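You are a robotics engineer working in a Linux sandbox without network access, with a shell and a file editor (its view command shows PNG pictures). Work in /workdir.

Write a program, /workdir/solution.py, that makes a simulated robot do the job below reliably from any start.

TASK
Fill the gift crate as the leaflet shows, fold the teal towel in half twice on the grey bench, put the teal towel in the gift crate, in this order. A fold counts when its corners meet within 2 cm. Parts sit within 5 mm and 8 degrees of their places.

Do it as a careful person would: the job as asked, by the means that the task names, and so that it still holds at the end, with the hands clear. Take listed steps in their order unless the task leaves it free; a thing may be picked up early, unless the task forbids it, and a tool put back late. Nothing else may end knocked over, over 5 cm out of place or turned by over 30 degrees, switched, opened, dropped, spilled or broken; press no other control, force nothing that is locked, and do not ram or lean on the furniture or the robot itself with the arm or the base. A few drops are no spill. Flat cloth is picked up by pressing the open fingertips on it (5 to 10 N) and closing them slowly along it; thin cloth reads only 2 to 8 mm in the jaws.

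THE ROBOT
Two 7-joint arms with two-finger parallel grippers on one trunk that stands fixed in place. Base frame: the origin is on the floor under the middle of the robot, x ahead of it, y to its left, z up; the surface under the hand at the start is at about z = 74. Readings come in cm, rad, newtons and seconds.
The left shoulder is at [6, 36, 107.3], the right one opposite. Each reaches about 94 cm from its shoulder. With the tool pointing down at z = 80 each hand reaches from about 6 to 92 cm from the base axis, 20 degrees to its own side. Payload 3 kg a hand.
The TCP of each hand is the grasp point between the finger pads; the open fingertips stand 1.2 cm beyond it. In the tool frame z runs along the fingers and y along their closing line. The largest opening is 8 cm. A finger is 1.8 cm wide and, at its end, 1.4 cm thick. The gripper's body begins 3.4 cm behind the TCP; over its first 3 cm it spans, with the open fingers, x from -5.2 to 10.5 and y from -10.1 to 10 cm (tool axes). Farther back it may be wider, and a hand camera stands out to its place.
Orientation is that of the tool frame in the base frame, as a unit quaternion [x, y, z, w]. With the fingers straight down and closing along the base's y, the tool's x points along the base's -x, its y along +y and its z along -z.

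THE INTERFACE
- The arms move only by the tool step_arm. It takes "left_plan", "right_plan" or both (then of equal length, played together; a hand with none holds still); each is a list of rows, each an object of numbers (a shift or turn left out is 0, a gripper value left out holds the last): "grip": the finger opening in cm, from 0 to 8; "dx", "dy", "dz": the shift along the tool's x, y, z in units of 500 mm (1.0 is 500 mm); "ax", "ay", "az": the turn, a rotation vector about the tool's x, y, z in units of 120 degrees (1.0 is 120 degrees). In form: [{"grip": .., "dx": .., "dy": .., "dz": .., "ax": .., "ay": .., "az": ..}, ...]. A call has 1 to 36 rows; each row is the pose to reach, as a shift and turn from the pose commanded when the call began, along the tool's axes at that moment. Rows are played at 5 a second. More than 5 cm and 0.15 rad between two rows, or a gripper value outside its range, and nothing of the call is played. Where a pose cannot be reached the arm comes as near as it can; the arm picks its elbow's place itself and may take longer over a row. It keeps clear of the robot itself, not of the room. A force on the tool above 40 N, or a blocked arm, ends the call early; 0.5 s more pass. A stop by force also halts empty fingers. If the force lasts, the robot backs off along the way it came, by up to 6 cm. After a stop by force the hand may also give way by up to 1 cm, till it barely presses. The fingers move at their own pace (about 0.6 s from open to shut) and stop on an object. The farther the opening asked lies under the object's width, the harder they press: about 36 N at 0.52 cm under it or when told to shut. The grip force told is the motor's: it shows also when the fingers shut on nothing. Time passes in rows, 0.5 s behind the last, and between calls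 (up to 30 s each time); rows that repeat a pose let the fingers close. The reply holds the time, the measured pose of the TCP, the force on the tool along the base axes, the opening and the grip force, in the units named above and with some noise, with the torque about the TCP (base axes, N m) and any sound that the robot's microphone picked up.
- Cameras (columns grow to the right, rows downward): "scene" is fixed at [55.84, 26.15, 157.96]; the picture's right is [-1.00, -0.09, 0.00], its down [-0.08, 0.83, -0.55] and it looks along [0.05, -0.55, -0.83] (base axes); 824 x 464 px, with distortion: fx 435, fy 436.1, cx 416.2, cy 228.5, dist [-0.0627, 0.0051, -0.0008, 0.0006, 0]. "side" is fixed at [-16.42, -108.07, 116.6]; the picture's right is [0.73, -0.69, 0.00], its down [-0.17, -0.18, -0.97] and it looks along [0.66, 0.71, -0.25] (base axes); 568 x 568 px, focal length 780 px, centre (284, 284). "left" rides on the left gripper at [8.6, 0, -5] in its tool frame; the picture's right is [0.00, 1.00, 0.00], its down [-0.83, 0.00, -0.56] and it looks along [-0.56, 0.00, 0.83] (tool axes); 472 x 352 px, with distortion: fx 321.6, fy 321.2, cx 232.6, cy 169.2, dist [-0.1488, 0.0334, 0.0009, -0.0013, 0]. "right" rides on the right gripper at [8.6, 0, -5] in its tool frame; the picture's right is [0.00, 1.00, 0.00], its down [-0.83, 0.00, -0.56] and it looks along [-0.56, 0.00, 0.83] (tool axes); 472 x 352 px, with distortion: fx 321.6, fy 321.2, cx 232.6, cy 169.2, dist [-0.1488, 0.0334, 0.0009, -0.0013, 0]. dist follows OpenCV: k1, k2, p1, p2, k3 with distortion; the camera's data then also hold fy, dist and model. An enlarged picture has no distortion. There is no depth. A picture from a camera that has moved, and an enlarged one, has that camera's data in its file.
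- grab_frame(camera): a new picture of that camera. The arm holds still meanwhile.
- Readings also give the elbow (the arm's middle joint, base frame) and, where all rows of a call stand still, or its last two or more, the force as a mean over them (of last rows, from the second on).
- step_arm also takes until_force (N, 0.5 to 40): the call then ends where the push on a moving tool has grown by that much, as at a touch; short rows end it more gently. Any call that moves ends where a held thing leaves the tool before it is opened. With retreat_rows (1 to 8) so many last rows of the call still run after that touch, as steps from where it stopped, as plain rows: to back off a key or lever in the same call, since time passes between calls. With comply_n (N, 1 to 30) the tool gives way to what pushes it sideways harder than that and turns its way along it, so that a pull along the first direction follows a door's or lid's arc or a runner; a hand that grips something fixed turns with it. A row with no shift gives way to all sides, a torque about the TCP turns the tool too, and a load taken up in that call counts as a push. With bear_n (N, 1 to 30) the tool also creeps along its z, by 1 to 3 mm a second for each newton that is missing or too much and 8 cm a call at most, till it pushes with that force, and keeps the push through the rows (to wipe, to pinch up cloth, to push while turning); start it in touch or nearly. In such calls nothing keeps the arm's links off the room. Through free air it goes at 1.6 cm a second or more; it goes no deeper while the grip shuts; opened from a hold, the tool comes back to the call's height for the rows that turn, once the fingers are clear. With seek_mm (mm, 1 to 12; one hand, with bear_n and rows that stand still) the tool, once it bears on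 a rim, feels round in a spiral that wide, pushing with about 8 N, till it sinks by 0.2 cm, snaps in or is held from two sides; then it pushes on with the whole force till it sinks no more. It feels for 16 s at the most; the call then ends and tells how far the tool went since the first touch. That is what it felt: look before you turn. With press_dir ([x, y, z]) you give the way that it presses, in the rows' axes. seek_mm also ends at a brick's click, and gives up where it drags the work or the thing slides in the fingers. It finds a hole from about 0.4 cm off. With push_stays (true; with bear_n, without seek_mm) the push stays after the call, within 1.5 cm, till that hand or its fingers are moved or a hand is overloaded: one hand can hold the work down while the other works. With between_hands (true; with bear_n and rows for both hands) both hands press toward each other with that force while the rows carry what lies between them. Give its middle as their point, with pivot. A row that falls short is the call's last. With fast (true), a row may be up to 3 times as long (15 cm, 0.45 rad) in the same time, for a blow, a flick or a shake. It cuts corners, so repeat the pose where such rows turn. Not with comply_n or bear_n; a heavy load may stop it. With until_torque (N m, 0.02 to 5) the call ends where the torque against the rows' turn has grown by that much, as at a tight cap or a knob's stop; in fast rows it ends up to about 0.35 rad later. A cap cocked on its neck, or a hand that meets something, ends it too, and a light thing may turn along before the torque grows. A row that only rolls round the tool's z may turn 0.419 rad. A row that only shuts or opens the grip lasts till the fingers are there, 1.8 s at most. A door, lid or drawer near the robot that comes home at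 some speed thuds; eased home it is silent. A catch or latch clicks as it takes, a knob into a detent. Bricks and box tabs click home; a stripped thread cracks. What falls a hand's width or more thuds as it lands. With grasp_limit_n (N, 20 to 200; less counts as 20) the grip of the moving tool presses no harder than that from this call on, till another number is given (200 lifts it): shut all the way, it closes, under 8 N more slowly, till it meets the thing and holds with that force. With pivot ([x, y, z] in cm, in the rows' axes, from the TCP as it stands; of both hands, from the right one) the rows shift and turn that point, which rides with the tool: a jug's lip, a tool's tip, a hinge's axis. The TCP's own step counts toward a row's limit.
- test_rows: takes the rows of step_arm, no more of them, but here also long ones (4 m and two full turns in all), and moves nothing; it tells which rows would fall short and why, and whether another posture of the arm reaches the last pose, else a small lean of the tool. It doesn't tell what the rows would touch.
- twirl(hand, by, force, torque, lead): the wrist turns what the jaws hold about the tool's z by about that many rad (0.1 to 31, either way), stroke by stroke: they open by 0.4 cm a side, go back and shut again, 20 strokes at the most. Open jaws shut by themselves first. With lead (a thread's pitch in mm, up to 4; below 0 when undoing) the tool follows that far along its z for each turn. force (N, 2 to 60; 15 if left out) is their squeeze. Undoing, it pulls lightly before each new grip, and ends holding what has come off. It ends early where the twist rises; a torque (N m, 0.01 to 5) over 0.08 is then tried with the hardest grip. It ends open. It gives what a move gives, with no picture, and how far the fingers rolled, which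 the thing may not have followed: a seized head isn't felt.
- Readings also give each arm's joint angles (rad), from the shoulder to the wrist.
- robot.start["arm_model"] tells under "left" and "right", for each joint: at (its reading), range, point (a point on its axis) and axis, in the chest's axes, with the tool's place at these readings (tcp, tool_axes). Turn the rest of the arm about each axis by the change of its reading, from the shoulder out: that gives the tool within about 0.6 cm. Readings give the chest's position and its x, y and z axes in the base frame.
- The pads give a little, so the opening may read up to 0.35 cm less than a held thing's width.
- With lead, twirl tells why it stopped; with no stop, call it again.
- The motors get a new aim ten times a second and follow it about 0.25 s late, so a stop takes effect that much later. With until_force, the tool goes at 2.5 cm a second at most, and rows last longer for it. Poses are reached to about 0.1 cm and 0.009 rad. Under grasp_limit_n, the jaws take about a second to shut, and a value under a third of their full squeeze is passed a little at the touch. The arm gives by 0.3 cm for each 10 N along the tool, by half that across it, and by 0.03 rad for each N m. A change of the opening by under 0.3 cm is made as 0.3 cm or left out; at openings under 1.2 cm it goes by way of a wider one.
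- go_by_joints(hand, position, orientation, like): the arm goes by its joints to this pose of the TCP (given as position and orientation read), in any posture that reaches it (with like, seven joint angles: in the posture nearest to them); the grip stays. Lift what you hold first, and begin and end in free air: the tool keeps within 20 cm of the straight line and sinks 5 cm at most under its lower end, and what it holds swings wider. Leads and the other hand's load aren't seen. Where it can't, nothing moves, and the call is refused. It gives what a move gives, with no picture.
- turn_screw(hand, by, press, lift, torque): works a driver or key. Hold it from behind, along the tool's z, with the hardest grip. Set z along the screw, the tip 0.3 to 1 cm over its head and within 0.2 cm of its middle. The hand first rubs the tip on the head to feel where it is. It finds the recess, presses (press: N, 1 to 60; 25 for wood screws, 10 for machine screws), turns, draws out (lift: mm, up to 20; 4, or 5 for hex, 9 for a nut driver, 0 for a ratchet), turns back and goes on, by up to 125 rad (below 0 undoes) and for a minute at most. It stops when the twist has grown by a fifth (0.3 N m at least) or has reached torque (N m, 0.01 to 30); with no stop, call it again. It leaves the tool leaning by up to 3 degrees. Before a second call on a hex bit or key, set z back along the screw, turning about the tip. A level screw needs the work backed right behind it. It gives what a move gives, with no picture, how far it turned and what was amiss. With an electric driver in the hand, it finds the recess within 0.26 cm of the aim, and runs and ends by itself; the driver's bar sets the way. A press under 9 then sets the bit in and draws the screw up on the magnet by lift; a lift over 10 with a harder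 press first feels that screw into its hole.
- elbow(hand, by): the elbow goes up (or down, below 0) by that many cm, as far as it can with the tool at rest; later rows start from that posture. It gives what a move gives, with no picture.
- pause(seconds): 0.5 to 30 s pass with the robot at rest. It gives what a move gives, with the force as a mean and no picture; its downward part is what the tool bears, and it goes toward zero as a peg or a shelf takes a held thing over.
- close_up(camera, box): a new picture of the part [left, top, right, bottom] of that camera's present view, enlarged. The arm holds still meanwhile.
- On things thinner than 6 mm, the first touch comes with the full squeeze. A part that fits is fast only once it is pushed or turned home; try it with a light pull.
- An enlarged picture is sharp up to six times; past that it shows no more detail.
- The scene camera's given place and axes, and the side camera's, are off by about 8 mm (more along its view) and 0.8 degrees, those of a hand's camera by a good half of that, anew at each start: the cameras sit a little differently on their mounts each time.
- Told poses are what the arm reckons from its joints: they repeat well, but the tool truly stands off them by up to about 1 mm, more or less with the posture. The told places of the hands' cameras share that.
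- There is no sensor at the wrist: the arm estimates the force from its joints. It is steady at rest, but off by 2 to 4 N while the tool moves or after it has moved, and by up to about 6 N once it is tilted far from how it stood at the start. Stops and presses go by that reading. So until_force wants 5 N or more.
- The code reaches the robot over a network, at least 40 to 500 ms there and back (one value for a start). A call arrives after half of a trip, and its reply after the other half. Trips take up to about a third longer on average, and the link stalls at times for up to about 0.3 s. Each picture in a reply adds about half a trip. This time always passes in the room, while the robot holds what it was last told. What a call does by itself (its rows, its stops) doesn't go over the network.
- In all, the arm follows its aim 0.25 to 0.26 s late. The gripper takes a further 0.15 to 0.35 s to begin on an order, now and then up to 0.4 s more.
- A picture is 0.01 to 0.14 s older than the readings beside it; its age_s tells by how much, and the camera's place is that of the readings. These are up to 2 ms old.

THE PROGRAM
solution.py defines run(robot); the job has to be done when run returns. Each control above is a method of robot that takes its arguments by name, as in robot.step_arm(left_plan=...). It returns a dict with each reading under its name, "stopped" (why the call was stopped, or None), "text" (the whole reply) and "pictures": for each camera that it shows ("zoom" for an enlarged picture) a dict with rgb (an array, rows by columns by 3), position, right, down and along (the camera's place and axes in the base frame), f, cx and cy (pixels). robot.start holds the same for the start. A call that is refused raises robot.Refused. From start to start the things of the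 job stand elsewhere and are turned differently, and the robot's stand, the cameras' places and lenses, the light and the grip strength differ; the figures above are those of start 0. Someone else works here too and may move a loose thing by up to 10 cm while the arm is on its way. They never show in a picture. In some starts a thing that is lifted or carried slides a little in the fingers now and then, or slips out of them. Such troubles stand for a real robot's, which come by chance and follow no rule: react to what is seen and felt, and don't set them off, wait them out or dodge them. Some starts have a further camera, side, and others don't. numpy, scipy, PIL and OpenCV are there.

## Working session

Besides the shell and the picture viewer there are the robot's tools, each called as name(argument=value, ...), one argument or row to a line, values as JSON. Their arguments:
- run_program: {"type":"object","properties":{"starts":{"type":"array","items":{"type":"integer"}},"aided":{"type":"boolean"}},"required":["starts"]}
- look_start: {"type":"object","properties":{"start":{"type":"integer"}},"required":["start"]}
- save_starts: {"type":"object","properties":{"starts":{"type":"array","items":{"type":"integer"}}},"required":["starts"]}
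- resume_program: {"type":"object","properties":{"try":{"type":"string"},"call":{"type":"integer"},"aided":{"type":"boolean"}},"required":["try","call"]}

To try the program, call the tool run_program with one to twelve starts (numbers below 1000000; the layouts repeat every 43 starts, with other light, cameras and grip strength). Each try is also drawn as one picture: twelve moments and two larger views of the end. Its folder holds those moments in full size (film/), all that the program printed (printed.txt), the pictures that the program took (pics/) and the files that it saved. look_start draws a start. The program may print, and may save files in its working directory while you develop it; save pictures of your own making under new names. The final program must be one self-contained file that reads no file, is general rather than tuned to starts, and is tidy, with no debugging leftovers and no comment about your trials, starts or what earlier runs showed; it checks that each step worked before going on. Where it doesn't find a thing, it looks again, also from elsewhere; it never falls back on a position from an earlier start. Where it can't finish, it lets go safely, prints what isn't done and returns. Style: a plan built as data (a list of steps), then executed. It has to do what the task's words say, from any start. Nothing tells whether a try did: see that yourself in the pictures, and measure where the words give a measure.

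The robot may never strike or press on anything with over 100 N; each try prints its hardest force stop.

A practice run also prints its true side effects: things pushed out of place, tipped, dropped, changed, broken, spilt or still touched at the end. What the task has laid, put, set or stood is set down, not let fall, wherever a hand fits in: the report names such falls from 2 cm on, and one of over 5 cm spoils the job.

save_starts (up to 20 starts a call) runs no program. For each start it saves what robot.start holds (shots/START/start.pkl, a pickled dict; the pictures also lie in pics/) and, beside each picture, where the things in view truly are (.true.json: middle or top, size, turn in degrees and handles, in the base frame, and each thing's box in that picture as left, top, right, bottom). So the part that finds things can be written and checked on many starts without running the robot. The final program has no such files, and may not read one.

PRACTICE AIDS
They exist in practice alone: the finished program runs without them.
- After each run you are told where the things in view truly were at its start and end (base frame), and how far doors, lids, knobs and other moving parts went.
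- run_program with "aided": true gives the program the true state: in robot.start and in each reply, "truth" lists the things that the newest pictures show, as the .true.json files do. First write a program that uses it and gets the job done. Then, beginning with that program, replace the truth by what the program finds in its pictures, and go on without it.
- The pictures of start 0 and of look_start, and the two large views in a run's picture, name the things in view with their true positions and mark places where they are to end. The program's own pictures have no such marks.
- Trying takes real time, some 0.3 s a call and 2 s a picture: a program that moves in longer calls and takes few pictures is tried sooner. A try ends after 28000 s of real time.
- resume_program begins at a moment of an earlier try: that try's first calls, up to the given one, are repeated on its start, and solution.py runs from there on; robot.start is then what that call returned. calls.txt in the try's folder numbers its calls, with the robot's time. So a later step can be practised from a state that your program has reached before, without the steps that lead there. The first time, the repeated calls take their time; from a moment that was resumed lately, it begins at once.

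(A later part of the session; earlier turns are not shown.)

```bash
cd /workdir; cat src/a_core.py src/c_arms.py
```

```text
"""Fills the gift crate, folds the teal towel twice and lays it in the crate.

Lengths are in cm, angles in degrees, and poses are 4 x 4 matrices in the base frame.
"""
from collections import namedtuple
from contextlib import suppress
from copy import copy
from functools import lru_cache
from itertools import combinations, permutations, product

import cv2
import numpy as np
from scipy.spatial.transform import Rotation

BENCH_Z = 74.0
HANDS = ("left", "right")
SIGN = {"left": 1, "right": -1}
SHOULDER = {"left": np.array([6.0, 36.0, 107.3]), "right": np.array([6.0, -36.0, 107.3])}
UP = np.array([0.0, 0.0, 1.0])
FINGERS_DOWN = np.diag([-1.0, 1.0, -1.0])
TIP = 1.2                                   # fingertips beyond the TCP
LENS = np.array([8.6, 0.0, -5.0])           # hand camera, tool frame


class Failed(Exception):
    """A step cannot be finished."""


# ---------------------------------------------------------------- geometry

def unit(v):
    v = np.asarray(v, float)
    return v / np.maximum(np.linalg.norm(v, axis=-1, keepdims=True), 1e-9)


def length(v):
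    return float(np.linalg.norm(v))


def wrap(angle, period=360.0):
    return (angle + period / 2) % period - period / 2


def bearing(v):
    return float(np.degrees(np.arctan2(v[1], v[0])))


def heading(angle):
    return np.array([np.cos(np.radians(angle)), np.sin(np.radians(angle))])


def spin(vector):
    """Rotation matrix of a rotation vector in rad."""
    return cv2.Rodrigues(np.asarray(vector, float))[0]


def spin_vector(matrix):
    return Rotation.from_matrix(matrix).as_rotvec()


def about(axis, angle):
    return spin(np.eye(3)["xyz".index(axis)] * np.radians(angle))


def pose(position=(0, 0, 0), axes=np.eye(3)):
    out = np.eye(4)
    out[:3, :3], out[:3, 3] = axes, position
    return out


def standing(xy, z, yaw):
    return pose([xy[0], xy[1], z], about("z", yaw))


def tool_axes(yaw, pitch=0.0, roll=0.0):
    """Fingers down with the camera looking toward yaw; pitch leans the fingers that way."""
    return about("z", yaw) @ about("y", -pitch) @ about("x", roll) @ FINGERS_DOWN


def shifted(frame, shift):
    return pose(frame[:3, 3] + shift, frame[:3, :3])


def at_height(frame, z):
    return shifted(frame, UP * (z - frame[2, 3]))


def apply(frame, points):
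    return np.asarray(points, float) @ frame[:3, :3].T + frame[:3, 3]


def apply_each(frames, points):
    return points @ frames[:, :3, :3].transpose(0, 2, 1) + frames[:, None, :3, 3]


def invert(frame):
    return pose(-frame[:3, :3].T @ frame[:3, 3], frame[:3, :3].T)


def yaw_of(frame):
    return bearing(frame[:3, 0])


def tilt_of(frame):
    return float(np.degrees(np.arccos(np.clip(frame[2, 2], -1, 1))))


# ---------------------------------------------------------------- shapes of the things

Solid = namedtuple("Solid", "round centre half colour bevel")


def box(x, y, z, colour):
    span = np.sort(np.array([x, y, z], float), axis=1)
    return Solid(False, span.mean(1), (span[:, 1] - span[:, 0]) / 2, colour, 0.0)


def cylinder(radius, z, colour, bevel=0.0, at=(0.0, 0.0)):
    return Solid(True, np.array([*at, (z[0] + z[1]) / 2]),
                 np.array([radius, radius, (z[1] - z[0]) / 2]), colour, bevel)


def carton(thick, wide, tall, colour):
    return [box((-thick / 2, thick / 2), (-wide / 2, wide / 2), (0, tall), colour)]


def bottle(colour):
    return [cylinder(1.6, (0, 5.5), colour, 0.25), cylinder(1.6, (5.5, 7.15), colour, 0.9),
            cylinder(1.1, (7.15, 8.8), "cap", 0.15)]


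class Body:
    """A rigid thing made of boxes and cylinders; its origin is the middle of its underside."""

    def __init__(self, name, solids, frame=None, rims=()):
        self.name, self.solids, self.pose, self.rims = name, solids, frame, list(rims)
        self.round = solids[0].round
        self.half = solids[0].half
        self.height = max(s.centre[2] + s.half[2] for s in solids)

    def at(self, frame):
        return Body(self.name, self.solids, frame, self.rims)

    @property
    def middle(self):
        return apply(self.pose, UP * self.height / 2)

    def turned(self, axes):
        """The pose after a turn about the middle, given in the body's own axes."""
        return self.pose @ pose(UP * self.height / 2, axes) @ pose(-UP * self.height / 2)

    def distance(self, points):
        """Signed distance of the points from the surface."""
        local = apply(invert(self.pose), points)
        nearest = np.inf
        for solid in self.solids:
            p = np.abs(local - solid.centre)
            if solid.round:
                q = np.stack([np.hypot(p[..., 0], p[..., 1]), p[..., 2]], -1) - solid.half[1:]
            else:
                q = p - solid.half
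            outside = np.linalg.norm(np.maximum(q, 0), axis=-1)
            nearest = np.minimum(nearest, outside + np.minimum(q.max(-1), 0))
        return nearest


# name: solids, place in the crate (x toward the card slot, y to the left), place in the holder
Part = namedtuple("Part", "solids seat stock")
PARTS = {
    "gift card": Part(carton(0.3, 6.0, 9.0, "orange"), (16.6, 0.0, 2.8), (14.8, 0.0)),
    "hand cream jar": Part([cylinder(2.2, (0, 4.4), "pink", 0.25)], (12.48, -7.4, 1.0), (-12.9, 2.7)),
    "lotion bottle": Part(bottle("white"), (12.48, -1.7, 1.0), (3.8, 3.2)),
    "body wash bottle": Part(bottle("black"), (12.48, 3.2, 1.0), (9.5, 0.0)),
    "shampoo bottle": Part(bottle("green"), (12.48, 8.1, 1.0), (3.8, -3.2)),
    "nail brush carton": Part(carton(2.0, 5.6, 5.2, "blue"), (6.47, -7.1, 1.0), (-7.1, -2.5)),
    "lip balm": Part([cylinder(0.95, (0, 6.6), "red", 0.15)], (6.47, 1.7, 1.0), (-12.9, -4.0)),
    "scent roller": Part([cylinder(0.95, (0, 8.0), "purple", 0.15)], (6.47, -1.9, 1.0), (-7.1, 4.2)),
    "soap carton": Part(carton(2.2, 5.8, 6.2, "yellow"), (6.47, 7.0, 1.0), (-1.9, 0.0)),
}
CARD = "gift card"
SEAM = {"hand cream jar": 1.1, "lip balm": 2.05, "scent roller": 2.0}       # below the top
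CRATE_FLOOR, INSERT_TOP, CRATE_TOP = 0.6, 3.0, 5.0
BAY = np.array([[-16.7, -10.5], [3.7, 10.5]])       # the towel's compartment
HOLDER_FLOOR, HOLDER_TOP = 0.4, 1.6


def pocket(part, xy, z, play, colour):
    """The rim of the pocket that takes the part."""
    foot = part.solids[0]
    return Solid(foot.round, np.array([*xy, z]), (foot.half + play) * (1, 1, 0), colour, 0.0)


def make_crate():
    walls = (0, CRATE_TOP)
    solids = [box((-17.3, 15.9), (-11.1, 11.1), (0, CRATE_FLOOR), "wood"),
              box((-17.3, 15.9), (-11.1, -10.5), walls, "wood"),
              box((-17.3, 15.9), (10.5, 11.1), walls, "wood"),
              box((-17.3, -16.7), (-11.1, 11.1), walls, "wood"),
              box((15.3, 15.9), (-11.1, 11.1), walls, "wood"),
              box((15.9, 17.3), (-4.0, 4.0), walls, "wood"),
              box((3.7, 4.27), (-10.5, 10.5), (0, 3.6), "wood"),
              box((4.27, 15.3), (-10.5, 10.5), (0, INSERT_TOP), "insert")]
    rims = [pocket(part, part.seat[:2], 2.76, 0.08, "insert") for name, part in PARTS.items() if name != CARD]
    return Body("gift crate", solids, rims=rims)


def make_holder():
    solids = [box((-15.85, 15.85), (-5.8, 5.8), (0, HOLDER_TOP), "holder"),
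              box((13.85, 15.85), (-5.8, 5.8), (0, 3.4), "holder")]
    rims = [pocket(part, part.stock, HOLDER_TOP, 0.2, "holder") for name, part in PARTS.items() if name != CARD]
    return Body("holder", solids, rims=rims)


def make_hand(opening, frame=np.eye(4), slack=0.0):
    solids = [box((-2.2, 2.2), (-10.1, 10.1), (-5.0, -3.4), "hand"),
              box((-3.2, 3.2), (-10.1, 10.1), (-11.0, -5.0), "hand"),
              box((-5.7, -3.2), (-2.0, 2.0), (-9.2, -4.6), "hand"),
              box((7.2, 11.8), (-1.8, 1.8), (-10.0, -5.2), "hand"),
              box((-4.5, 4.5), (-4.5, 4.5), (-20.0, -11.0), "hand")]
    for side, (z, thick) in product((-1, 1), (((-0.2, TIP), 1.45), ((-1.5, -0.2), 2.0), ((-3.4, -1.5), 2.8))):
        solids.append(box((-0.9, 0.9), (side * opening / 2, side * (opening / 2 + thick)), z, "hand"))
    if slack:
        solids = [s._replace(half=s.half + slack) for s in solids[5:]]
    return Body("hand", solids, frame)


@lru_cache(None)
def hand_skin(opening):
    """Points on the faces of the hand that can lead a move, in the tool frame."""
    points = []
    for solid in make_hand(opening).solids:
        step = 0.45 if solid.half[0] < 1 else 1.0 if solid.centre[2] > -11 else 1.8
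        axes = [np.linspace(-h, h, int(np.ceil(2 * h / step)) + 1) for h in solid.half]
        grid = np.stack(np.meshgrid(*axes), -1).reshape(-1, 3)
        leading = np.isclose(np.abs(grid[:, 0]), solid.half[0]) | np.isclose(grid[:, 2], solid.half[2])
        points.append(grid[leading] + solid.centre)
    return np.vstack(points)


@lru_cache(None)
def skin_of(name):
    """Evenly spread points on a thing's surface with their normals, areas and colours."""
    body = make_crate() if name == "gift crate" else Body(name, PARTS[name].solids)
    step = 2.2 if name == "gift crate" else 0.33 * (body.half[1] * body.height) ** 0.4
    patches = []

    def spread(half):
        count = max(1, round(2 * half / step))
        return (np.arange(count) * 2 + 1 - count) * half / count, 2 * half / count

    for solid in body.solids:
        (xs, dx), (ys, dy), (zs, dz) = (spread(half) for half in solid.half)
        if solid.round:
            arcs, arc = spread(np.pi * solid.half[0])
            ring = [np.append(heading(np.degrees(a / solid.half[0])), 0) for a in arcs]
            found = [(out * solid.half[0] + UP * z, out, arc * dz) for out, z in product(ring, zs)]
            found += [(np.array([x, y, end * solid.half[2]]), UP * end, dx * dy)
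                      for x, y, end in product(xs, ys, (-1, 1)) if np.hypot(x, y) < solid.half[0]]
        else:
            found = []
            for axis, end in product(range(3), (-1, 1)):
                spans = [[end * solid.half[k]] if k == axis else span for k, span in enumerate((xs, ys, zs))]
                area = dx * dy * dz / (dx, dy, dz)[axis]
                found += [(np.array(point), np.eye(3)[axis] * end, area) for point in product(*spans)]
        patches += [(point + solid.centre, normal, area, solid.colour) for point, normal, area in found]
    points, normals, areas, colours = (np.array(column) for column in zip(*patches))
    bare = body.at(np.eye(4)).distance(points + 0.05 * normals) > 0.02
    if name == "gift crate":
        bare &= normals[:, 2] > 0.5
    return points[bare], normals[bare], areas[bare], colours[bare]


def hit_depth(solid, origin, rays):
    """How far each ray goes until it meets the solid (body frame)."""
    origin = origin - solid.centre
    with np.errstate(all="ignore"):
        a, b = (-solid.half - origin) / rays, (solid.half - origin) / rays
        near, far = np.minimum(a, b), np.maximum(a, b)
        if solid.round:
            square, along = (rays[:, :2] ** 2).sum(1), rays[:, :2] @ origin[:2]
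            root = np.sqrt(along ** 2 - square * (origin[:2] @ origin[:2] - solid.half[0] ** 2))
            near[:, :2], far[:, :2] = ((-along - root) / square)[:, None], ((root - along) / square)[:, None]
        enter, leave = near.max(1), far.min(1)
        return np.where((enter < leave) & (enter > 0), enter, np.inf)


def cast(bodies, origin, rays):
    """Depth, colour name and body number (-1: the bench) of what each ray meets first."""
    depth = np.where(rays[:, 2] < -1e-6, (BENCH_Z - origin[2]) / np.minimum(rays[:, 2], -1e-6), 1e3)
    colour, owner = np.full(len(rays), "bench", "U8"), np.full(len(rays), -1)
    for number, body in enumerate(bodies):
        start, local = apply(invert(body.pose), origin), rays @ body.pose[:3, :3]
        for solid in body.solids:
            way = solid.centre - start
            near = np.flatnonzero((local @ way) ** 2 > way @ way - solid.half @ solid.half)
            if len(near):
                hit = hit_depth(solid, start, local[near])
                first = hit < depth[near]
                near = near[first]
                depth[near], colour[near], owner[near] = hit[first], solid.colour, number
    return depth, colour, owner


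# ---------------------------------------------------------------- the arms

ROW_SHIFT, ROW_TURN, MOST_ROWS = 4.0, 0.13, 36
WRIST_MIDDLE, WRIST_RANGE = {"left": -45.0, "right": 45.0}, 160.0
UPPER_ARM, FOREARM, TRUNK = 32.66, 39.28, 14.5
HAND_POINTS = np.array([(0, 0, -24), (0, 0, -19), (0, 0, -13), (0, -6, -7), (0, 6, -7), (6.5, 0, -7.5)])
SAFE_Z = BENCH_Z + 17.0                     # an empty hand clears everything from here up


def azimuth(hand, position):
    return bearing(np.asarray(position)[:2] - SHOULDER[hand][:2])


def twist(hand, tools):
    """The yaw of the tool poses, counted from the direction in which the arm reaches."""
    way, axes = tools[..., :2, 3] - SHOULDER[hand][:2], tools[..., :3, :3] @ FINGERS_DOWN
    yaw = np.arctan2(axes[..., 1, 0] - axes[..., 0, 1], axes[..., 0, 0] + axes[..., 1, 1])
    return wrap(np.degrees(yaw - np.arctan2(way[..., 1], way[..., 0])) - WRIST_MIDDLE[hand]) + WRIST_MIDDLE[hand]


def wrist(hand, tools):
    """Where the wrist is for the tool poses: it stands off the tool's axis toward the shoulder."""
    fingers = tools[..., :3, 2]
    flange = tools[..., :3, 3] - 20.7 * fingers
    way = flange - SHOULDER[hand]
    return flange - 8.8 * unit(way - (way * fingers).sum(-1, keepdims=True) * fingers)


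def spare_reach(hand, tools):
    """How much farther the arm could stretch or bend at the tool poses; below 0 it cannot get there.

    A wrist that is nearly straight cannot lean the hand sideways without rolling over.
    """
    way, fingers = wrist(hand, tools) - SHOULDER[hand], tools[..., :3, 2]
    span, level = np.linalg.norm(way, axis=-1), way[..., :2]
    forearm = np.arctan2(-way[..., 2], np.linalg.norm(level, axis=-1)) + np.arccos(
        np.minimum((span ** 2 + FOREARM ** 2 - UPPER_ARM ** 2) / (2 * span * FOREARM), 1))
    bend = np.degrees(np.arctan2(-fingers[..., 2], (fingers[..., :2] * unit(level)).sum(-1)) - forearm)
    sideways = np.degrees(np.abs((fingers[..., 1::-1] * (1, -1) * unit(level)).sum(-1)))
    past = np.clip(-unit(level) @ SHOULDER[hand][:2], 0, np.linalg.norm(level, axis=-1))[..., None] * unit(level)
    spare = np.min([UPPER_ARM + FOREARM - span, span - 19.0, (bend - 0.6 * sideways + 6) / 3,
                    np.linalg.norm(SHOULDER[hand][:2] + past, axis=-1) - TRUNK], axis=0)
    return np.where(np.abs(twist(hand, tools) - WRIST_MIDDLE[hand]) < WRIST_RANGE, spare, -10.0)


def skeleton(hand, tools):
    """Points along the forearm, the wrist and the hand at the tool poses, with the elbow at its highest."""
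    joint = wrist(hand, tools)
    span = np.linalg.norm(joint - SHOULDER[hand], axis=-1, keepdims=True)
    way = (joint - SHOULDER[hand]) / span
    along = np.minimum((span ** 2 + UPPER_ARM ** 2 - FOREARM ** 2) / (2 * span), UPPER_ARM)
    elbow = SHOULDER[hand] + along * way + np.sqrt(UPPER_ARM ** 2 - along ** 2) * unit(UP - way[:, 2:] * way)
    forearm = np.linspace(elbow, joint, 7, axis=1)
    return np.concatenate([forearm, apply_each(tools, HAND_POINTS)], axis=1)


def arm_gaps(tools):
    """How far the arms keep apart, for each pair of the left and the right hand's tool poses."""
    a, b = (skeleton(hand, tools[hand]) for hand in HANDS)
    squares = (a ** 2).sum(-1)[:, :, None, None] + (b ** 2).sum(-1) - 2 * np.tensordot(a, b, (2, 2))
    return np.sqrt(np.maximum(squares.min((1, 3)), 0)) - 10.0


def coordinates(hand, tool):
    """Position, lean as a rotation vector, and yaw on the side that the wrist can turn to."""
    axis = np.cross(-UP, tool[:3, 2])
    lean = unit(axis) * np.arctan2(length(axis), -tool[2, 2])
    return np.r_[tool[:3, 3], lean, azimuth(hand, tool[:3, 3]) + twist(hand, tool)]


def between(hand, start, goal, count):
    """So many poses on the way to the goal, which is the last."""
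    steps = np.linspace(coordinates(hand, start), coordinates(hand, goal), count + 1)[1:]
    return [pose(x[:3], spin(x[3:6]) @ tool_axes(x[6])) for x in steps]


def row_count(hand, start, goal, shift, turn):
    step = coordinates(hand, goal) - coordinates(hand, start)
    swing = np.hypot(length(step[3:6]), np.radians(step[6]))
    return max(1, int(np.ceil(max(length(step[:3]) / shift, swing / turn))))


def viewpoint(hand, target, distance, turn=0.0, steepest=-20):
    """A tool pose from which the hand's camera sees the target, as steeply as the reach allows."""
    frames = []
    for pitch in (*range(steepest, 31, 10), *range(steepest - 10, -41, -10)):
        axes = tool_axes(azimuth(hand, target) + turn, pitch)
        frame = pose(target - axes @ (unit([-0.48, 0, 0.88]) * distance + LENS), axes)
        frames.append(at_height(frame, max(frame[2, 3], SAFE_Z + 3)))
    return max(frames, key=lambda frame: min(spare_reach(hand, frame), 2.5))


class Arms:
    """Moves the hands along lists of (pose, opening) and keeps the newest readings."""

    def __init__(self, robot):
        self.robot, self.readings = robot, dict(robot.start)

    def call(self, control, **arguments):
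        reply = getattr(self.robot, control)(**arguments)
        self.readings.update(reply)
        return reply

    def pose(self, hand):
        axes = Rotation.from_quat(self.readings[hand + "_orientation"]).as_matrix()
        return pose(self.readings[hand + "_position"], axes)

    def width(self, hand):
        return self.readings[hand + "_width"]

    def force(self, hand):
        return np.array(self.readings[hand + "_wrist_force"])

    @staticmethod
    def rows(start, path):
        rows, turn = [], np.zeros(3)
        for frame, opening in path:
            step = invert(start) @ frame
            short = spin_vector(step[:3, :3])
            turn = min(short, short - 2 * np.pi * unit(short), key=lambda vector: length(vector - turn))
            numbers = np.r_[step[:3, 3] / 50, turn / np.radians(120)]
            row = dict(zip(("dx", "dy", "dz", "ax", "ay", "az"), numbers.tolist()))
            if opening is not None:
                row["grip"] = float(np.clip(opening, 0, 8))
            rows.append(row)
        return rows

    def paths(self, goals, opening=None, shift=ROW_SHIFT, turn=ROW_TURN):
        """Cuts the hands' equally long lists of goals into short rows that run in step."""
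        paths = {hand: [] for hand in goals}
        for leg in range(len(next(iter(goals.values())))):
            ends = {hand: (frames[leg - 1] if leg else self.pose(hand), frames[leg]) for hand, frames in goals.items()}
            count = max(row_count(hand, *pair, shift, turn) for hand, pair in ends.items())
            for hand, pair in ends.items():
                paths[hand] += [(frame, opening) for frame in between(hand, *pair, count)]
        return paths

    def play(self, paths, starts=None, **options):
        """Returns None if all rows were played, else why not."""
        starts = starts or {hand: self.pose(hand) for hand in paths}
        for first in range(0, len(next(iter(paths.values()))), MOST_ROWS):
            part = {hand: path[first:first + MOST_ROWS] for hand, path in paths.items()}
            plans = {hand + "_plan": self.rows(starts[hand], path) for hand, path in part.items()}
            reply = self.call("step_arm", **plans, **options)
            if reply["stopped"] or "out of reach" in reply["text"]:
                return reply["stopped"] or "out of reach"
            starts = {hand: path[-1][0] for hand, path in part.items()}
        return None

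    def move(self, hand, *frames, opening=None, shift=ROW_SHIFT, **options):
        return self.play(self.paths({hand: frames}, opening, shift), **options)

    def can_reach(self, goals):
        paths = self.paths(goals, shift=40.0, turn=1.2)
        reply = self.robot.test_rows(**{hand + "_plan": self.rows(self.pose(hand), path)
                                        for hand, path in paths.items()})
        return not any("fall short" in key for key in reply)

    def route(self, hand, goal, z=SAFE_Z, start=None):
        """Up, across and down."""
        start = self.pose(hand) if start is None else start
        rise = [at_height(start, z)] if start[2, 3] < z - 0.5 else []
        over = [at_height(goal, z)] if goal[2, 3] < z - 0.5 else []
        return rise + over + [goal]

    def travel(self, hand, goal, opening=None, z=SAFE_Z):
        """Takes the empty hand to a pose in free air; returns whether it got there."""
        for stuck in (False, True):
            if self.pose(hand)[2, 3] < z - 3:
                self.move(hand, at_height(self.pose(hand), z))
            if stuck or self.is_wound(hand):
                self.unwind(hand)
            if self.move(hand, *self.route(hand, goal, z), opening=opening) != "out of reach":
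                break
        return length(self.pose(hand)[:3, 3] - goal[:3, 3]) < 1.0

    def is_wound(self, hand):
        joints = self.readings[hand + "_joint angles"]
        return abs(joints[2]) > 0.35 or abs(joints[4]) > 1.3

    def unwind(self, hand):
        """Brings an elbow that has swung aside, or a wrist that has rolled over, back to the usual posture."""
        self.raise_elbow(hand)
        tool = self.pose(hand)
        way, turn = azimuth(hand, tool[:3, 3]), np.clip(twist(hand, tool) - WRIST_MIDDLE[hand], -130, 130)
        place = SHOULDER[hand][:2] + np.clip(length((tool[:3, 3] - SHOULDER[hand])[:2]), 40, 70) * heading(way)
        easy = pose((*place, max(tool[2, 3], SAFE_Z + 9)), tool_axes(way + WRIST_MIDDLE[hand] + turn))
        if tool[2, 3] < SAFE_Z + 8:
            self.move(hand, easy)
        with suppress(self.robot.Refused):
            self.call("go_by_joints", hand=hand, position=easy[:3, 3].tolist(),
                      orientation=Rotation.from_matrix(easy[:3, :3]).as_quat().tolist(),
                      like=[-SIGN[hand] * np.radians(way), 0.0, 0.0, 2.0, 0.0, 1.0,
                            SIGN[hand] * np.radians(WRIST_MIDDLE[hand] + turn)])

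    def raise_elbow(self, hand):
        """Lifts an elbow that has swung aside while the hand stays where it is."""
        for _ in range(2):
            aside = heading(azimuth(hand, wrist(hand, self.pose(hand))) + 90)
            if abs((self.readings[hand + "_elbow"] - SHOULDER[hand])[:2] @ aside) > 8:
                with suppress(self.robot.Refused):
                    self.call("elbow", hand=hand, by=10)

    def grip(self, hand, opening):
        self.play({hand: [(self.pose(hand), opening)]})


def other(hand):
    return HANDS[1 - HANDS.index(hand)]
```

```bash
cd /workdir; cat src/f_cloth.py src/g_nip.py
```

```text
# ---------------------------------------------------------------- seeing the towel

SIDE, LAYER = 29.7, 0.5                     # the towel's edge and thickness
OUTLINE_STEP = 0.25
# layers: the least and the most for the towel's two sides, and how much of that rectangle it fills
SHAPES = {1: ((28.9, 29.0), (31.0, 31.2), 0.938), 2: ((13.0, 29.0), (15.7, 32.3), 0.88), 4: ((13.0, 13.5), (16.2, 17.2), 0.85)}


def normal_of(along):
    """The direction to the right of this one: outward on an outline that runs anticlockwise."""
    return np.array([along[1], -along[0]])


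def lifted(xy, height):
    return np.array([xy[0], xy[1], BENCH_Z + height])


def is_teal(view, rgb):
    red, blue = np.moveaxis((tint_of(rgb) - view.camera.grey)[..., :2], -1, 0)
    return (red < -0.28) & (blue > -0.12) & (blue < np.minimum(0.3, -0.6 * red))


def largest_contour(mask):
    contours = cv2.findContours(mask.astype(np.uint8), cv2.RETR_EXTERNAL, cv2.CHAIN_APPROX_NONE)[0]
    return max(contours, key=cv2.contourArea)[:, 0] if contours else np.zeros((0, 2))


def is_plain(view, points):
    """Which points are in the picture and not behind the fingers."""
    rays = unit(points.reshape(-1, 3) - view.position)
    return view.holds(view.project(points)) & (view.cast([], rays)[2] < 0).reshape(points.shape[:-1])


class Outline:
    """The towel seen from above: evenly spaced points that run anticlockwise, and the rectangle round them."""

    def __init__(self, view, pixels, floor, layers):
        shadows = [view.on_level(pixels, BENCH_Z + floor + z) for z in (0.1, layers * LAYER)]
        self.whole = is_plain(view, shadows[0]).all()
        origin, cell = np.median(shadows[0][:, :2], axis=0) - 40, 0.08
        masks = [cv2.fillPoly(np.zeros((1000, 1000), np.uint8),
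                              [np.round(np.clip((shadow[:, :2] - origin) / cell, 0, 999)).astype(np.int32)], 1)
                 for shadow in shadows]
        points = (largest_contour(masks[0] & masks[1]) * cell + origin).astype(np.float32)
        self.area = cv2.contourArea(points)
        points = cv2.approxPolyDP(points, 0.1, True)[:, 0]
        points = points[::1 if cv2.contourArea(points, True) > 0 else -1]
        ring = np.vstack([points, points[:1]]).astype(float)
        run = np.r_[0, np.cumsum(np.linalg.norm(np.diff(ring, axis=0), axis=1))]
        self.points = np.column_stack([np.interp(np.arange(0, run[-1], OUTLINE_STEP), run, c) for c in ring.T])
        corners = cv2.boxPoints(cv2.minAreaRect(points))
        self.corners = corners[::1 if cv2.contourArea(corners, True) > 0 else -1].astype(float)
        self.middle = self.corners.mean(0)
        self.sides = np.sort(np.linalg.norm(self.corners[1:3] - self.corners[:2], axis=1))

    def moved(self, shift):
        twin = copy(self)
        twin.points, twin.corners, twin.middle = self.points + shift, self.corners + shift, self.middle + shift
        return twin

    def is_neat(self, layers):
        """Whether the towel is the rectangle that it makes in so many layers."""
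        (short, long), (least, most, fill) = self.sides, SHAPES[layers]
        gap = max(np.linalg.norm(self.points - corner, axis=1).min() for corner in self.corners)
        return (least < self.sides).all() and (self.sides < most).all() and self.area > fill * short * long and gap < 2.2

    def tips(self):
        """The outline's pointed places, with their angles."""
        arm = round(3.5 / OUTLINE_STEP)
        before, after = self.points - np.roll(self.points, arm, 0), np.roll(self.points, -arm, 0) - self.points
        turn = wrap(np.degrees(np.arctan2(*after.T[::-1]) - np.arctan2(*before.T[::-1])))
        peak = turn >= np.max([np.roll(turn, k) for k in range(-arm, arm + 1)], axis=0)
        return [(self.points[k], 180 - turn[k]) for k in np.flatnonzero(peak & (turn > 25))]

    def pin(self, point, out, flap):
        """Where a fingertip is set to take the edge that lies outward from the point."""
        way = self.points - point
        abreast = np.abs(way @ normal_of(out)) < 0.7
        return point + out * (max(way[abreast] @ out, default=0.0) - flap)


def outline_in(view, floor, layers):
    pixels = largest_contour(cv2.morphologyEx(is_teal(view, view.rgb).astype(np.uint8), cv2.MORPH_OPEN, np.ones((3, 3))))
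    if len(pixels) < 60 or cv2.contourArea(pixels) < 900:
        return None
    return Outline(view, pixels, floor, layers)


def see_towel(world, layers=1, floor=0.0):
    """Looks for the towel where it was last, then elsewhere, until one picture shows all of it."""
    elsewhere = [apply(world.bench(), (x, y, 0))[:2] for x, y in ((0, 30), (0, 0), (8, 46), (0, -24))]
    for spot in [world.towel_spot] * (world.towel_spot is not None) + elsewhere:
        hand = min(HANDS, key=lambda hand: length(spot - SHOULDER[hand][:2]) - 8 * (hand == "left"))
        world.park(other(hand))
        for distance in (34, 48, 54, 60)[layers < 4:]:
            target = lifted(spot - distance / 20 * heading(azimuth(hand, spot)), 0)
            world.arms.travel(hand, viewpoint(hand, target, distance, 0, -30), 8)
            view = world.look(hand)
            outline = outline_in(view, floor, layers)
            if outline is None:
                break
            spot = world.towel_spot = outline.middle
            if outline.whole:
                return outline, view
    raise Failed("the towel was not found")


def edge_shift(views, start, end, out, layers, floor):
    """How far outside the line from start to end the towel's edge is seen, or None."""
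    steps, shifts = np.arange(-3.0, 3.0, 0.05), []
    for view, point in product(views, np.linspace(start, end, 9)):
        height = 0.1 if out @ (view.position[:2] - point) > 0 else layers * LAYER
        line = lifted(point, floor + height) + np.outer(steps, np.append(out, 0))
        votes = np.where(is_teal(view, view.colours_at(view.project(line)[None])[0]), 1, -1) * is_plain(view, line)
        k = np.cumsum(votes).argmax() + 1
        if votes[max(k - 12, 0):k].sum() >= 10 and votes[k:k + 12].sum() <= -10:
            shifts.append(steps[k] - 0.025)
    return float(np.median(shifts)) if len(shifts) > 2 else None


def seen_corner(view, corners, k, layers, floor=0.0):
    """Where the view shows the rectangle's corner with this number, or None."""
    corner = corners[k % 4]
    ways = [unit(corners[(k + step) % 4] - corner) for step in (1, -1)]
    for _ in range(2):
        shifts = [edge_shift([view], corner + along, corner + 4.5 * along, -inward, layers, floor)
                  for along, inward in (ways, ways[::-1])]
        if None in shifts:
            return None
        corner = corner - shifts[0] * ways[1] - shifts[1] * ways[0]
    return corner


def find_front(world, views):
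    """A frame on the bench's front edge, abreast of the crate, whose x points to the back."""
    lines = np.array([world.bench() @ standing((x, 0), 0, turn)
                      for x, turn in product(np.arange(-26, -17.5, 0.3), np.arange(-8, 8.1, 0.8))])
    points = apply_each(lines, np.array([(x, y, 0) for x in (-0.5, 0.5) for y in np.arange(-30, 56, 2.0)]))
    scores = 0.0
    for view in views:
        level = np.log(view.colours_at(view.project(points)) + 8).reshape(len(lines), 2, -1, 3)
        rays = unit(points.reshape(-1, 3) - view.position)
        bare = view.holds(view.project(points)) & (view.cast(world.bodies(), rays)[2] < 0).reshape(len(lines), -1)
        step = np.abs(level[:, 0] - level[:, 1]).mean(-1) * bare.reshape(len(lines), 2, -1).all(1)
        scores = scores + np.clip(step, 0, 0.15).sum(1)
    clear = scores.max() > 2 * np.median(scores) + 1
    return lines[scores.argmax()] if clear else world.bench() @ pose((-18.5, 0, 0))


# ---------------------------------------------------------------- holding cloth

# By the number of layers: how much of the edge stands up between the fingers, how much lower the
# sweeping finger goes than the resting one, and the least that the fingers read with all layers between them.
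FLAP = {1: 2.8, 2: 3.7, 4: 4.5}
DIP = {1: 0.2, 2: 0.64, 4: 1.3}
THINNEST_HOLD = {1: 0.12, 2: 0.5, 4: 0.75}
SCOOP_ROLL = {1: 7.5, 2: 11.0, 4: 18.0}     # the most that the hand rolls for it
SWEEP = 6.0                                 # the opening before a pinch
FINGER = 1.4
PRESS = 9.0
HOVER = 8.0

# How the hand may lean: its least, best and most roll about the held edge, the most pitch, and the cost of leaning.
Leeway = namedtuple("Leeway", "rolls pitch price")
TAKE, SET, LAND = Leeway((0, 0, 6), 30, 1.0), Leeway((-24, 0, 6), 30, 0.6), Leeway((-24, 24, 24), 30, 0.35)
SWING, AIR = Leeway((-36, 0, 36), 36, 0.15), Leeway((-54, 0, 54), 48, 0.1)
# A place of the resting fingertip; out is the bearing to the other finger, sense -1 swaps the two.
Stop = namedtuple("Stop", "tip out leeway sense", defaults=[1])
# A way to do a step: each hand's stops, what else belongs to it, and the nips once they are planned.
Option = namedtuple("Option", "cost stops details strokes", defaults=[None, None])
LEANS = np.array(list(product(range(-54, 55, 6), range(-48, 49, 6))))


class Nip(namedtuple("Nip", "tip yaw side roll pitch")):
    """A hand whose one fingertip rests while the other, at side along the tool's y, moves."""

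    def pose(self, opening=0.0, roll=0.0, lift=0.0):
        axes = tool_axes(self.yaw, self.pitch, -self.side * (self.roll + roll))
        lift += 0.9 * abs(np.sin(np.radians(self.pitch))) - FINGER * min(0.0, np.sin(np.radians(self.roll + roll)))
        return pose(self.tip + UP * lift - axes @ (0, -self.side * opening / 2, TIP), axes)

    def moved(self, shift):
        return self._replace(tip=self.tip + np.r_[shift, 0.0][:3])

    def scoop(self, layers, ease=0.0):
        """The moving finger sweeps along the bench, under the edge, to the resting one."""
        path = []
        for opening in np.linspace(SWEEP, 0, 13):
            roll = min(np.degrees((DIP[layers] - ease) / (opening + FINGER)), SCOOP_ROLL[layers])
            path.append((self.pose(max(opening, 0.3 * layers), roll), opening))
        return path

    def withdrawn(self, opening):
        """The pose with the moving finger so far off and no lower than when it was shut."""
        return self.pose(opening, max(self.roll, 0) * (min((0.5 + FINGER) / (opening + FINGER), 1) - 1))


@lru_cache(None)
def lean_frames(side, opening=0.0, scoop=0.0):
    return np.array([Nip(np.zeros(3), 0, side, roll + scoop, pitch).withdrawn(opening) for roll, pitch in LEANS])


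def leanings(hand, stop, camera_side, layers):
    """The easiest nips that the arm can make at the stop: their costs, the nips and the tool poses."""
    side = camera_side * stop.sense
    yaw, (roll, pitch), leeway = stop.out - 90 * side, LEANS.T, stop.leeway
    place = standing(stop.tip, stop.tip[2], yaw)
    tools = place @ lean_frames(side)
    spare, (least, best, most) = spare_reach(hand, tools), leeway.rolls
    if leeway in (TAKE, SET, LAND):
        opened, shut = place @ lean_frames(side, SWEEP), place @ lean_frames(side, 0.0, SCOOP_ROLL[layers] * (leeway is TAKE))
        spare = np.min([spare, *spare_reach(hand, np.array([opened, pose(UP * HOVER) @ opened, shut]))], axis=0)
    costs = leeway.price * (((roll - best) / 14) ** 2 + (pitch / 20) ** 2) + np.maximum(2.5 - spare, 0) / 2
    costs += 0.3 * ((twist(hand, tools) - WRIST_MIDDLE[hand]) / WRIST_RANGE) ** 4
    usable = (spare > 0.7) & (roll >= least) & (roll <= most) & (np.abs(pitch) <= leeway.pitch)
    order = sorted(np.flatnonzero(usable), key=costs.__getitem__)[:40]
    return costs[order], [Nip(stop.tip, yaw, side, *LEANS[k]) for k in order], tools[order]


def easiest_nips(relief, stops, camera_sides, layers):
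    """The cost and a nip for each hand at its stop, such that the hands keep clear of things and of each other."""
    @lru_cache(None)
    def crowding(number, k):
        nip, leeway = nips[number][k], list(stops.values())[number].leeway
        ends = nip.scoop(layers)[::12] if leeway is TAKE else [(nip.withdrawn(gap), gap) for gap in (0.0, FLAP[layers])]
        play = [(*way * heading(nip.yaw), 0.6 * (leeway is TAKE)) for way in ((-1.5, 1.5) if leeway is LAND else (0,))]
        costs = [relief.crowding(np.array([shifted(frame, shift) for shift in play]), gap).max() for frame, gap in ends]
        return max(sum(costs) - 0.8, 0) / 2

    costs, nips, tools = zip(*(leanings(hand, stop, side, layers) for (hand, stop), side in zip(stops.items(), camera_sides)))
    costs = sum(np.ix_(*costs))
    if len(stops) == 2 and costs.size:
        gaps = arm_gaps(dict(zip(stops, tools)))
        costs = costs + np.where(gaps > 2, np.maximum(7 - gaps, 0) * 0.7, np.inf)
    for index in np.argsort(costs, axis=None)[:40 * len(stops) ** 2]:
        chosen = np.unravel_index(index, costs.shape)
        cost = costs[chosen] + (sum(crowding(*pair) for pair in enumerate(chosen)) if relief else 0)
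        if np.isfinite(cost):
            return cost, {hand: options[k] for hand, options, k in zip(stops, nips, chosen)}
    return np.inf, None


def plan_strokes(relief, stops, layers=1, camera_sides=None):
    """The cost and each hand's nips for its stops, with the cameras on the better sides."""
    best = np.inf, None
    for sides in [camera_sides] if camera_sides else product((1, -1), repeat=len(stops)):
        cost, strokes = 0.0, {hand: [] for hand in stops}
        for k in range(len(next(iter(stops.values())))):
            price, nips = easiest_nips(relief, at_stop(stops, k), sides, layers)
            cost += price
            if cost >= best[0] or any(k and abs(twist(hand, nip.pose()) - twist(hand, strokes[hand][-1].pose())) > 170
                                      for hand, nip in nips.items()):
                break
            for hand, nip in nips.items():
                strokes[hand].append(nip)
        else:
            best = cost, strokes
    return best


def at_stop(strokes, k):
    return {hand: nips[k] for hand, nips in strokes.items()}


def approach(nips):
    """The poses by which the open hands come above the nips; two hands do their turning well apart."""
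    goals = {}
    for hand, nip in nips.items():
        above, back = nip.pose(SWEEP, lift=HOVER), (SHOULDER[hand] - nip.tip) * (1, 1, 0)
        aside = unit(back) * np.clip(length(back) - 66, 0, 10) + (0, 7 * SIGN[hand] * (len(nips) - 1), 0)
        goals[hand] = [at_height(shifted(above, aside), SAFE_Z + 3), above]
    return goals


def can_follow(world, strokes, layers):
    """Asks the robot whether its arms can do the strokes, with some room to spare between two hands."""
    goals, middle = approach(at_stop(strokes, 0)), np.mean([nips[0].tip for nips in strokes.values()], axis=0)
    for hand, nips in strokes.items():
        goals[hand] += [frame for frame, _ in nips[0].moved(0.6 * unit(middle - nips[0].tip)).scoop(layers)[::12]]
        goals[hand] += [*(nip.pose() for nip in nips[1:]), nips[-1].withdrawn(SWEEP)]
    count = max(map(len, goals.values()))
    return world.arms.can_reach({hand: goals.get(hand, [world.parking(hand)] * count) for hand in HANDS})


def choose(world, relief, options, layers=1, tested=True):
    """The cheapest of the options that the arms can follow, with its strokes and its whole cost, or None."""
    def crossing(hand, stops):
        room = min(SIGN[hand] * (stop.tip - world.parking(other(hand))[:3, 3])[1] for stop in stops)
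        return max(16 - room, 0) / 4

    options = [option._replace(cost=option.cost + crossing(*next(iter(option.stops.items()))))
               if len(option.stops) == 1 else option for option in options]
    waiting, planned, tests = sorted(options, key=lambda option: option.cost), [], 0
    while (waiting or planned) and tests < 6:
        planned.sort(key=lambda option: option.cost)
        if waiting and not (planned and planned[0].cost <= waiting[0].cost):
            option = waiting.pop(0)
            cost, strokes = plan_strokes(relief, option.stops, layers)
            planned += [option._replace(cost=option.cost + cost, strokes=strokes)] * bool(strokes)
            continue
        option, tests = planned.pop(0), tests + 1
        if not tested or can_follow(world, option.strokes, layers):
            return option
    return None


def hover(world, nips):
    """Brings the open hands above the nips; returns whether they got there."""
    for hand in HANDS:
        if hand not in nips:
            world.park(hand)
    return not world.arms.play(world.arms.paths(approach(nips), SWEEP))


def pinch(arms, nips, layers, clearance=0.3):
    """Presses the fingertips on the cloth and closes them; where one catches on the bench, once more with less dip."""
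    for ease in (0.0, 0.15):
        paths = {hand: nip.scoop(layers, ease) for hand, nip in nips.items()}
        starts = {hand: path[0][0] for hand, path in paths.items()}
        for lift, options in ((clearance + 2, {}), (clearance, dict(shift=0.7))):
            above = {hand: [shifted(start, UP * lift)] for hand, start in starts.items()}
            if arms.play(arms.paths(above, SWEEP, **options), until_force=12):
                break
        arms.play({hand: [path[0]] * round(4 + 3 * clearance) for hand, path in paths.items()}, starts, bear_n=PRESS)
        if not arms.play({hand: path + path[-1:] * 3 for hand, path in paths.items()}, starts, bear_n=PRESS):
            return holding(arms, nips) and min(arms.width(hand) for hand in nips) > THINNEST_HOLD[layers]
    return False


def holding(arms, hands):
    return all(0.12 < arms.width(hand) < 3 for hand in hands)


def carry(arms, strokes, shift=2.5):
    """Takes the held cloth through the nips; returns whether it came along."""
    for nips in zip(*strokes.values()):
        for hand in strokes:
            arms.raise_elbow(hand)
        if arms.play(arms.paths({hand: [nip.pose()] for hand, nip in zip(strokes, nips)}, shift=shift)):
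            return False
    return holding(arms, strokes)


def release(arms, nips, opening=SWEEP):
    """Moves one finger of each hand away so that the edge sinks flat, and lifts the hands."""
    gaps = (*np.linspace(1.2, opening, 8), opening)
    paths = {hand: [(nip.withdrawn(gap), gap) for gap in gaps] for hand, nip in nips.items()}
    lead = arms.paths({hand: [path[0][0]] for hand, path in paths.items()}, 1.2)
    arms.play({hand: lead[hand][:-1] + path for hand, path in paths.items()})
    arms.play(arms.paths({hand: [shifted(path[-1][0], UP * HOVER)] for hand, path in paths.items()}, shift=1.6))
    part_hands(arms, nips)


def part_hands(arms, hands):
    """Takes two hands that have worked side by side away from each other."""
    if len(hands) == 2:
        away = unit((arms.pose("left") - arms.pose("right"))[:3, 3] * (1, 1, 0))
        arms.play(arms.paths({hand: [shifted(arms.pose(hand), 2 * UP + away * (3 if hand == "left" else -9))]
                              for hand in hands}))


def put_down(world, hands):
    """Lowers whatever the hands still hold over the free bench, and lets go."""
    arms = world.arms
    for hand in hands:
        arms.raise_elbow(hand)
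    way = world.site[:2, 3] - np.mean([arms.pose(hand)[:2, 3] for hand in hands], axis=0)
    if any(holding(arms, [hand]) and arms.pose(hand)[2, 3] > BENCH_Z + 6 for hand in hands):
        arms.play(arms.paths({hand: [shifted(arms.pose(hand), np.append(way, 0))] for hand in hands}))
        arms.play(arms.paths({hand: [at_height(arms.pose(hand), min(arms.pose(hand)[2, 3], BENCH_Z + 6))] for hand in hands}),
                  until_force=12)
        world.towel_spot = world.site[:2, 3]
    arms.play({hand: [(arms.pose(hand), SWEEP)] for hand in hands})
    arms.play(arms.paths({hand: [shifted(arms.pose(hand), UP * HOVER)] for hand in hands}))
    part_hands(arms, hands)
```

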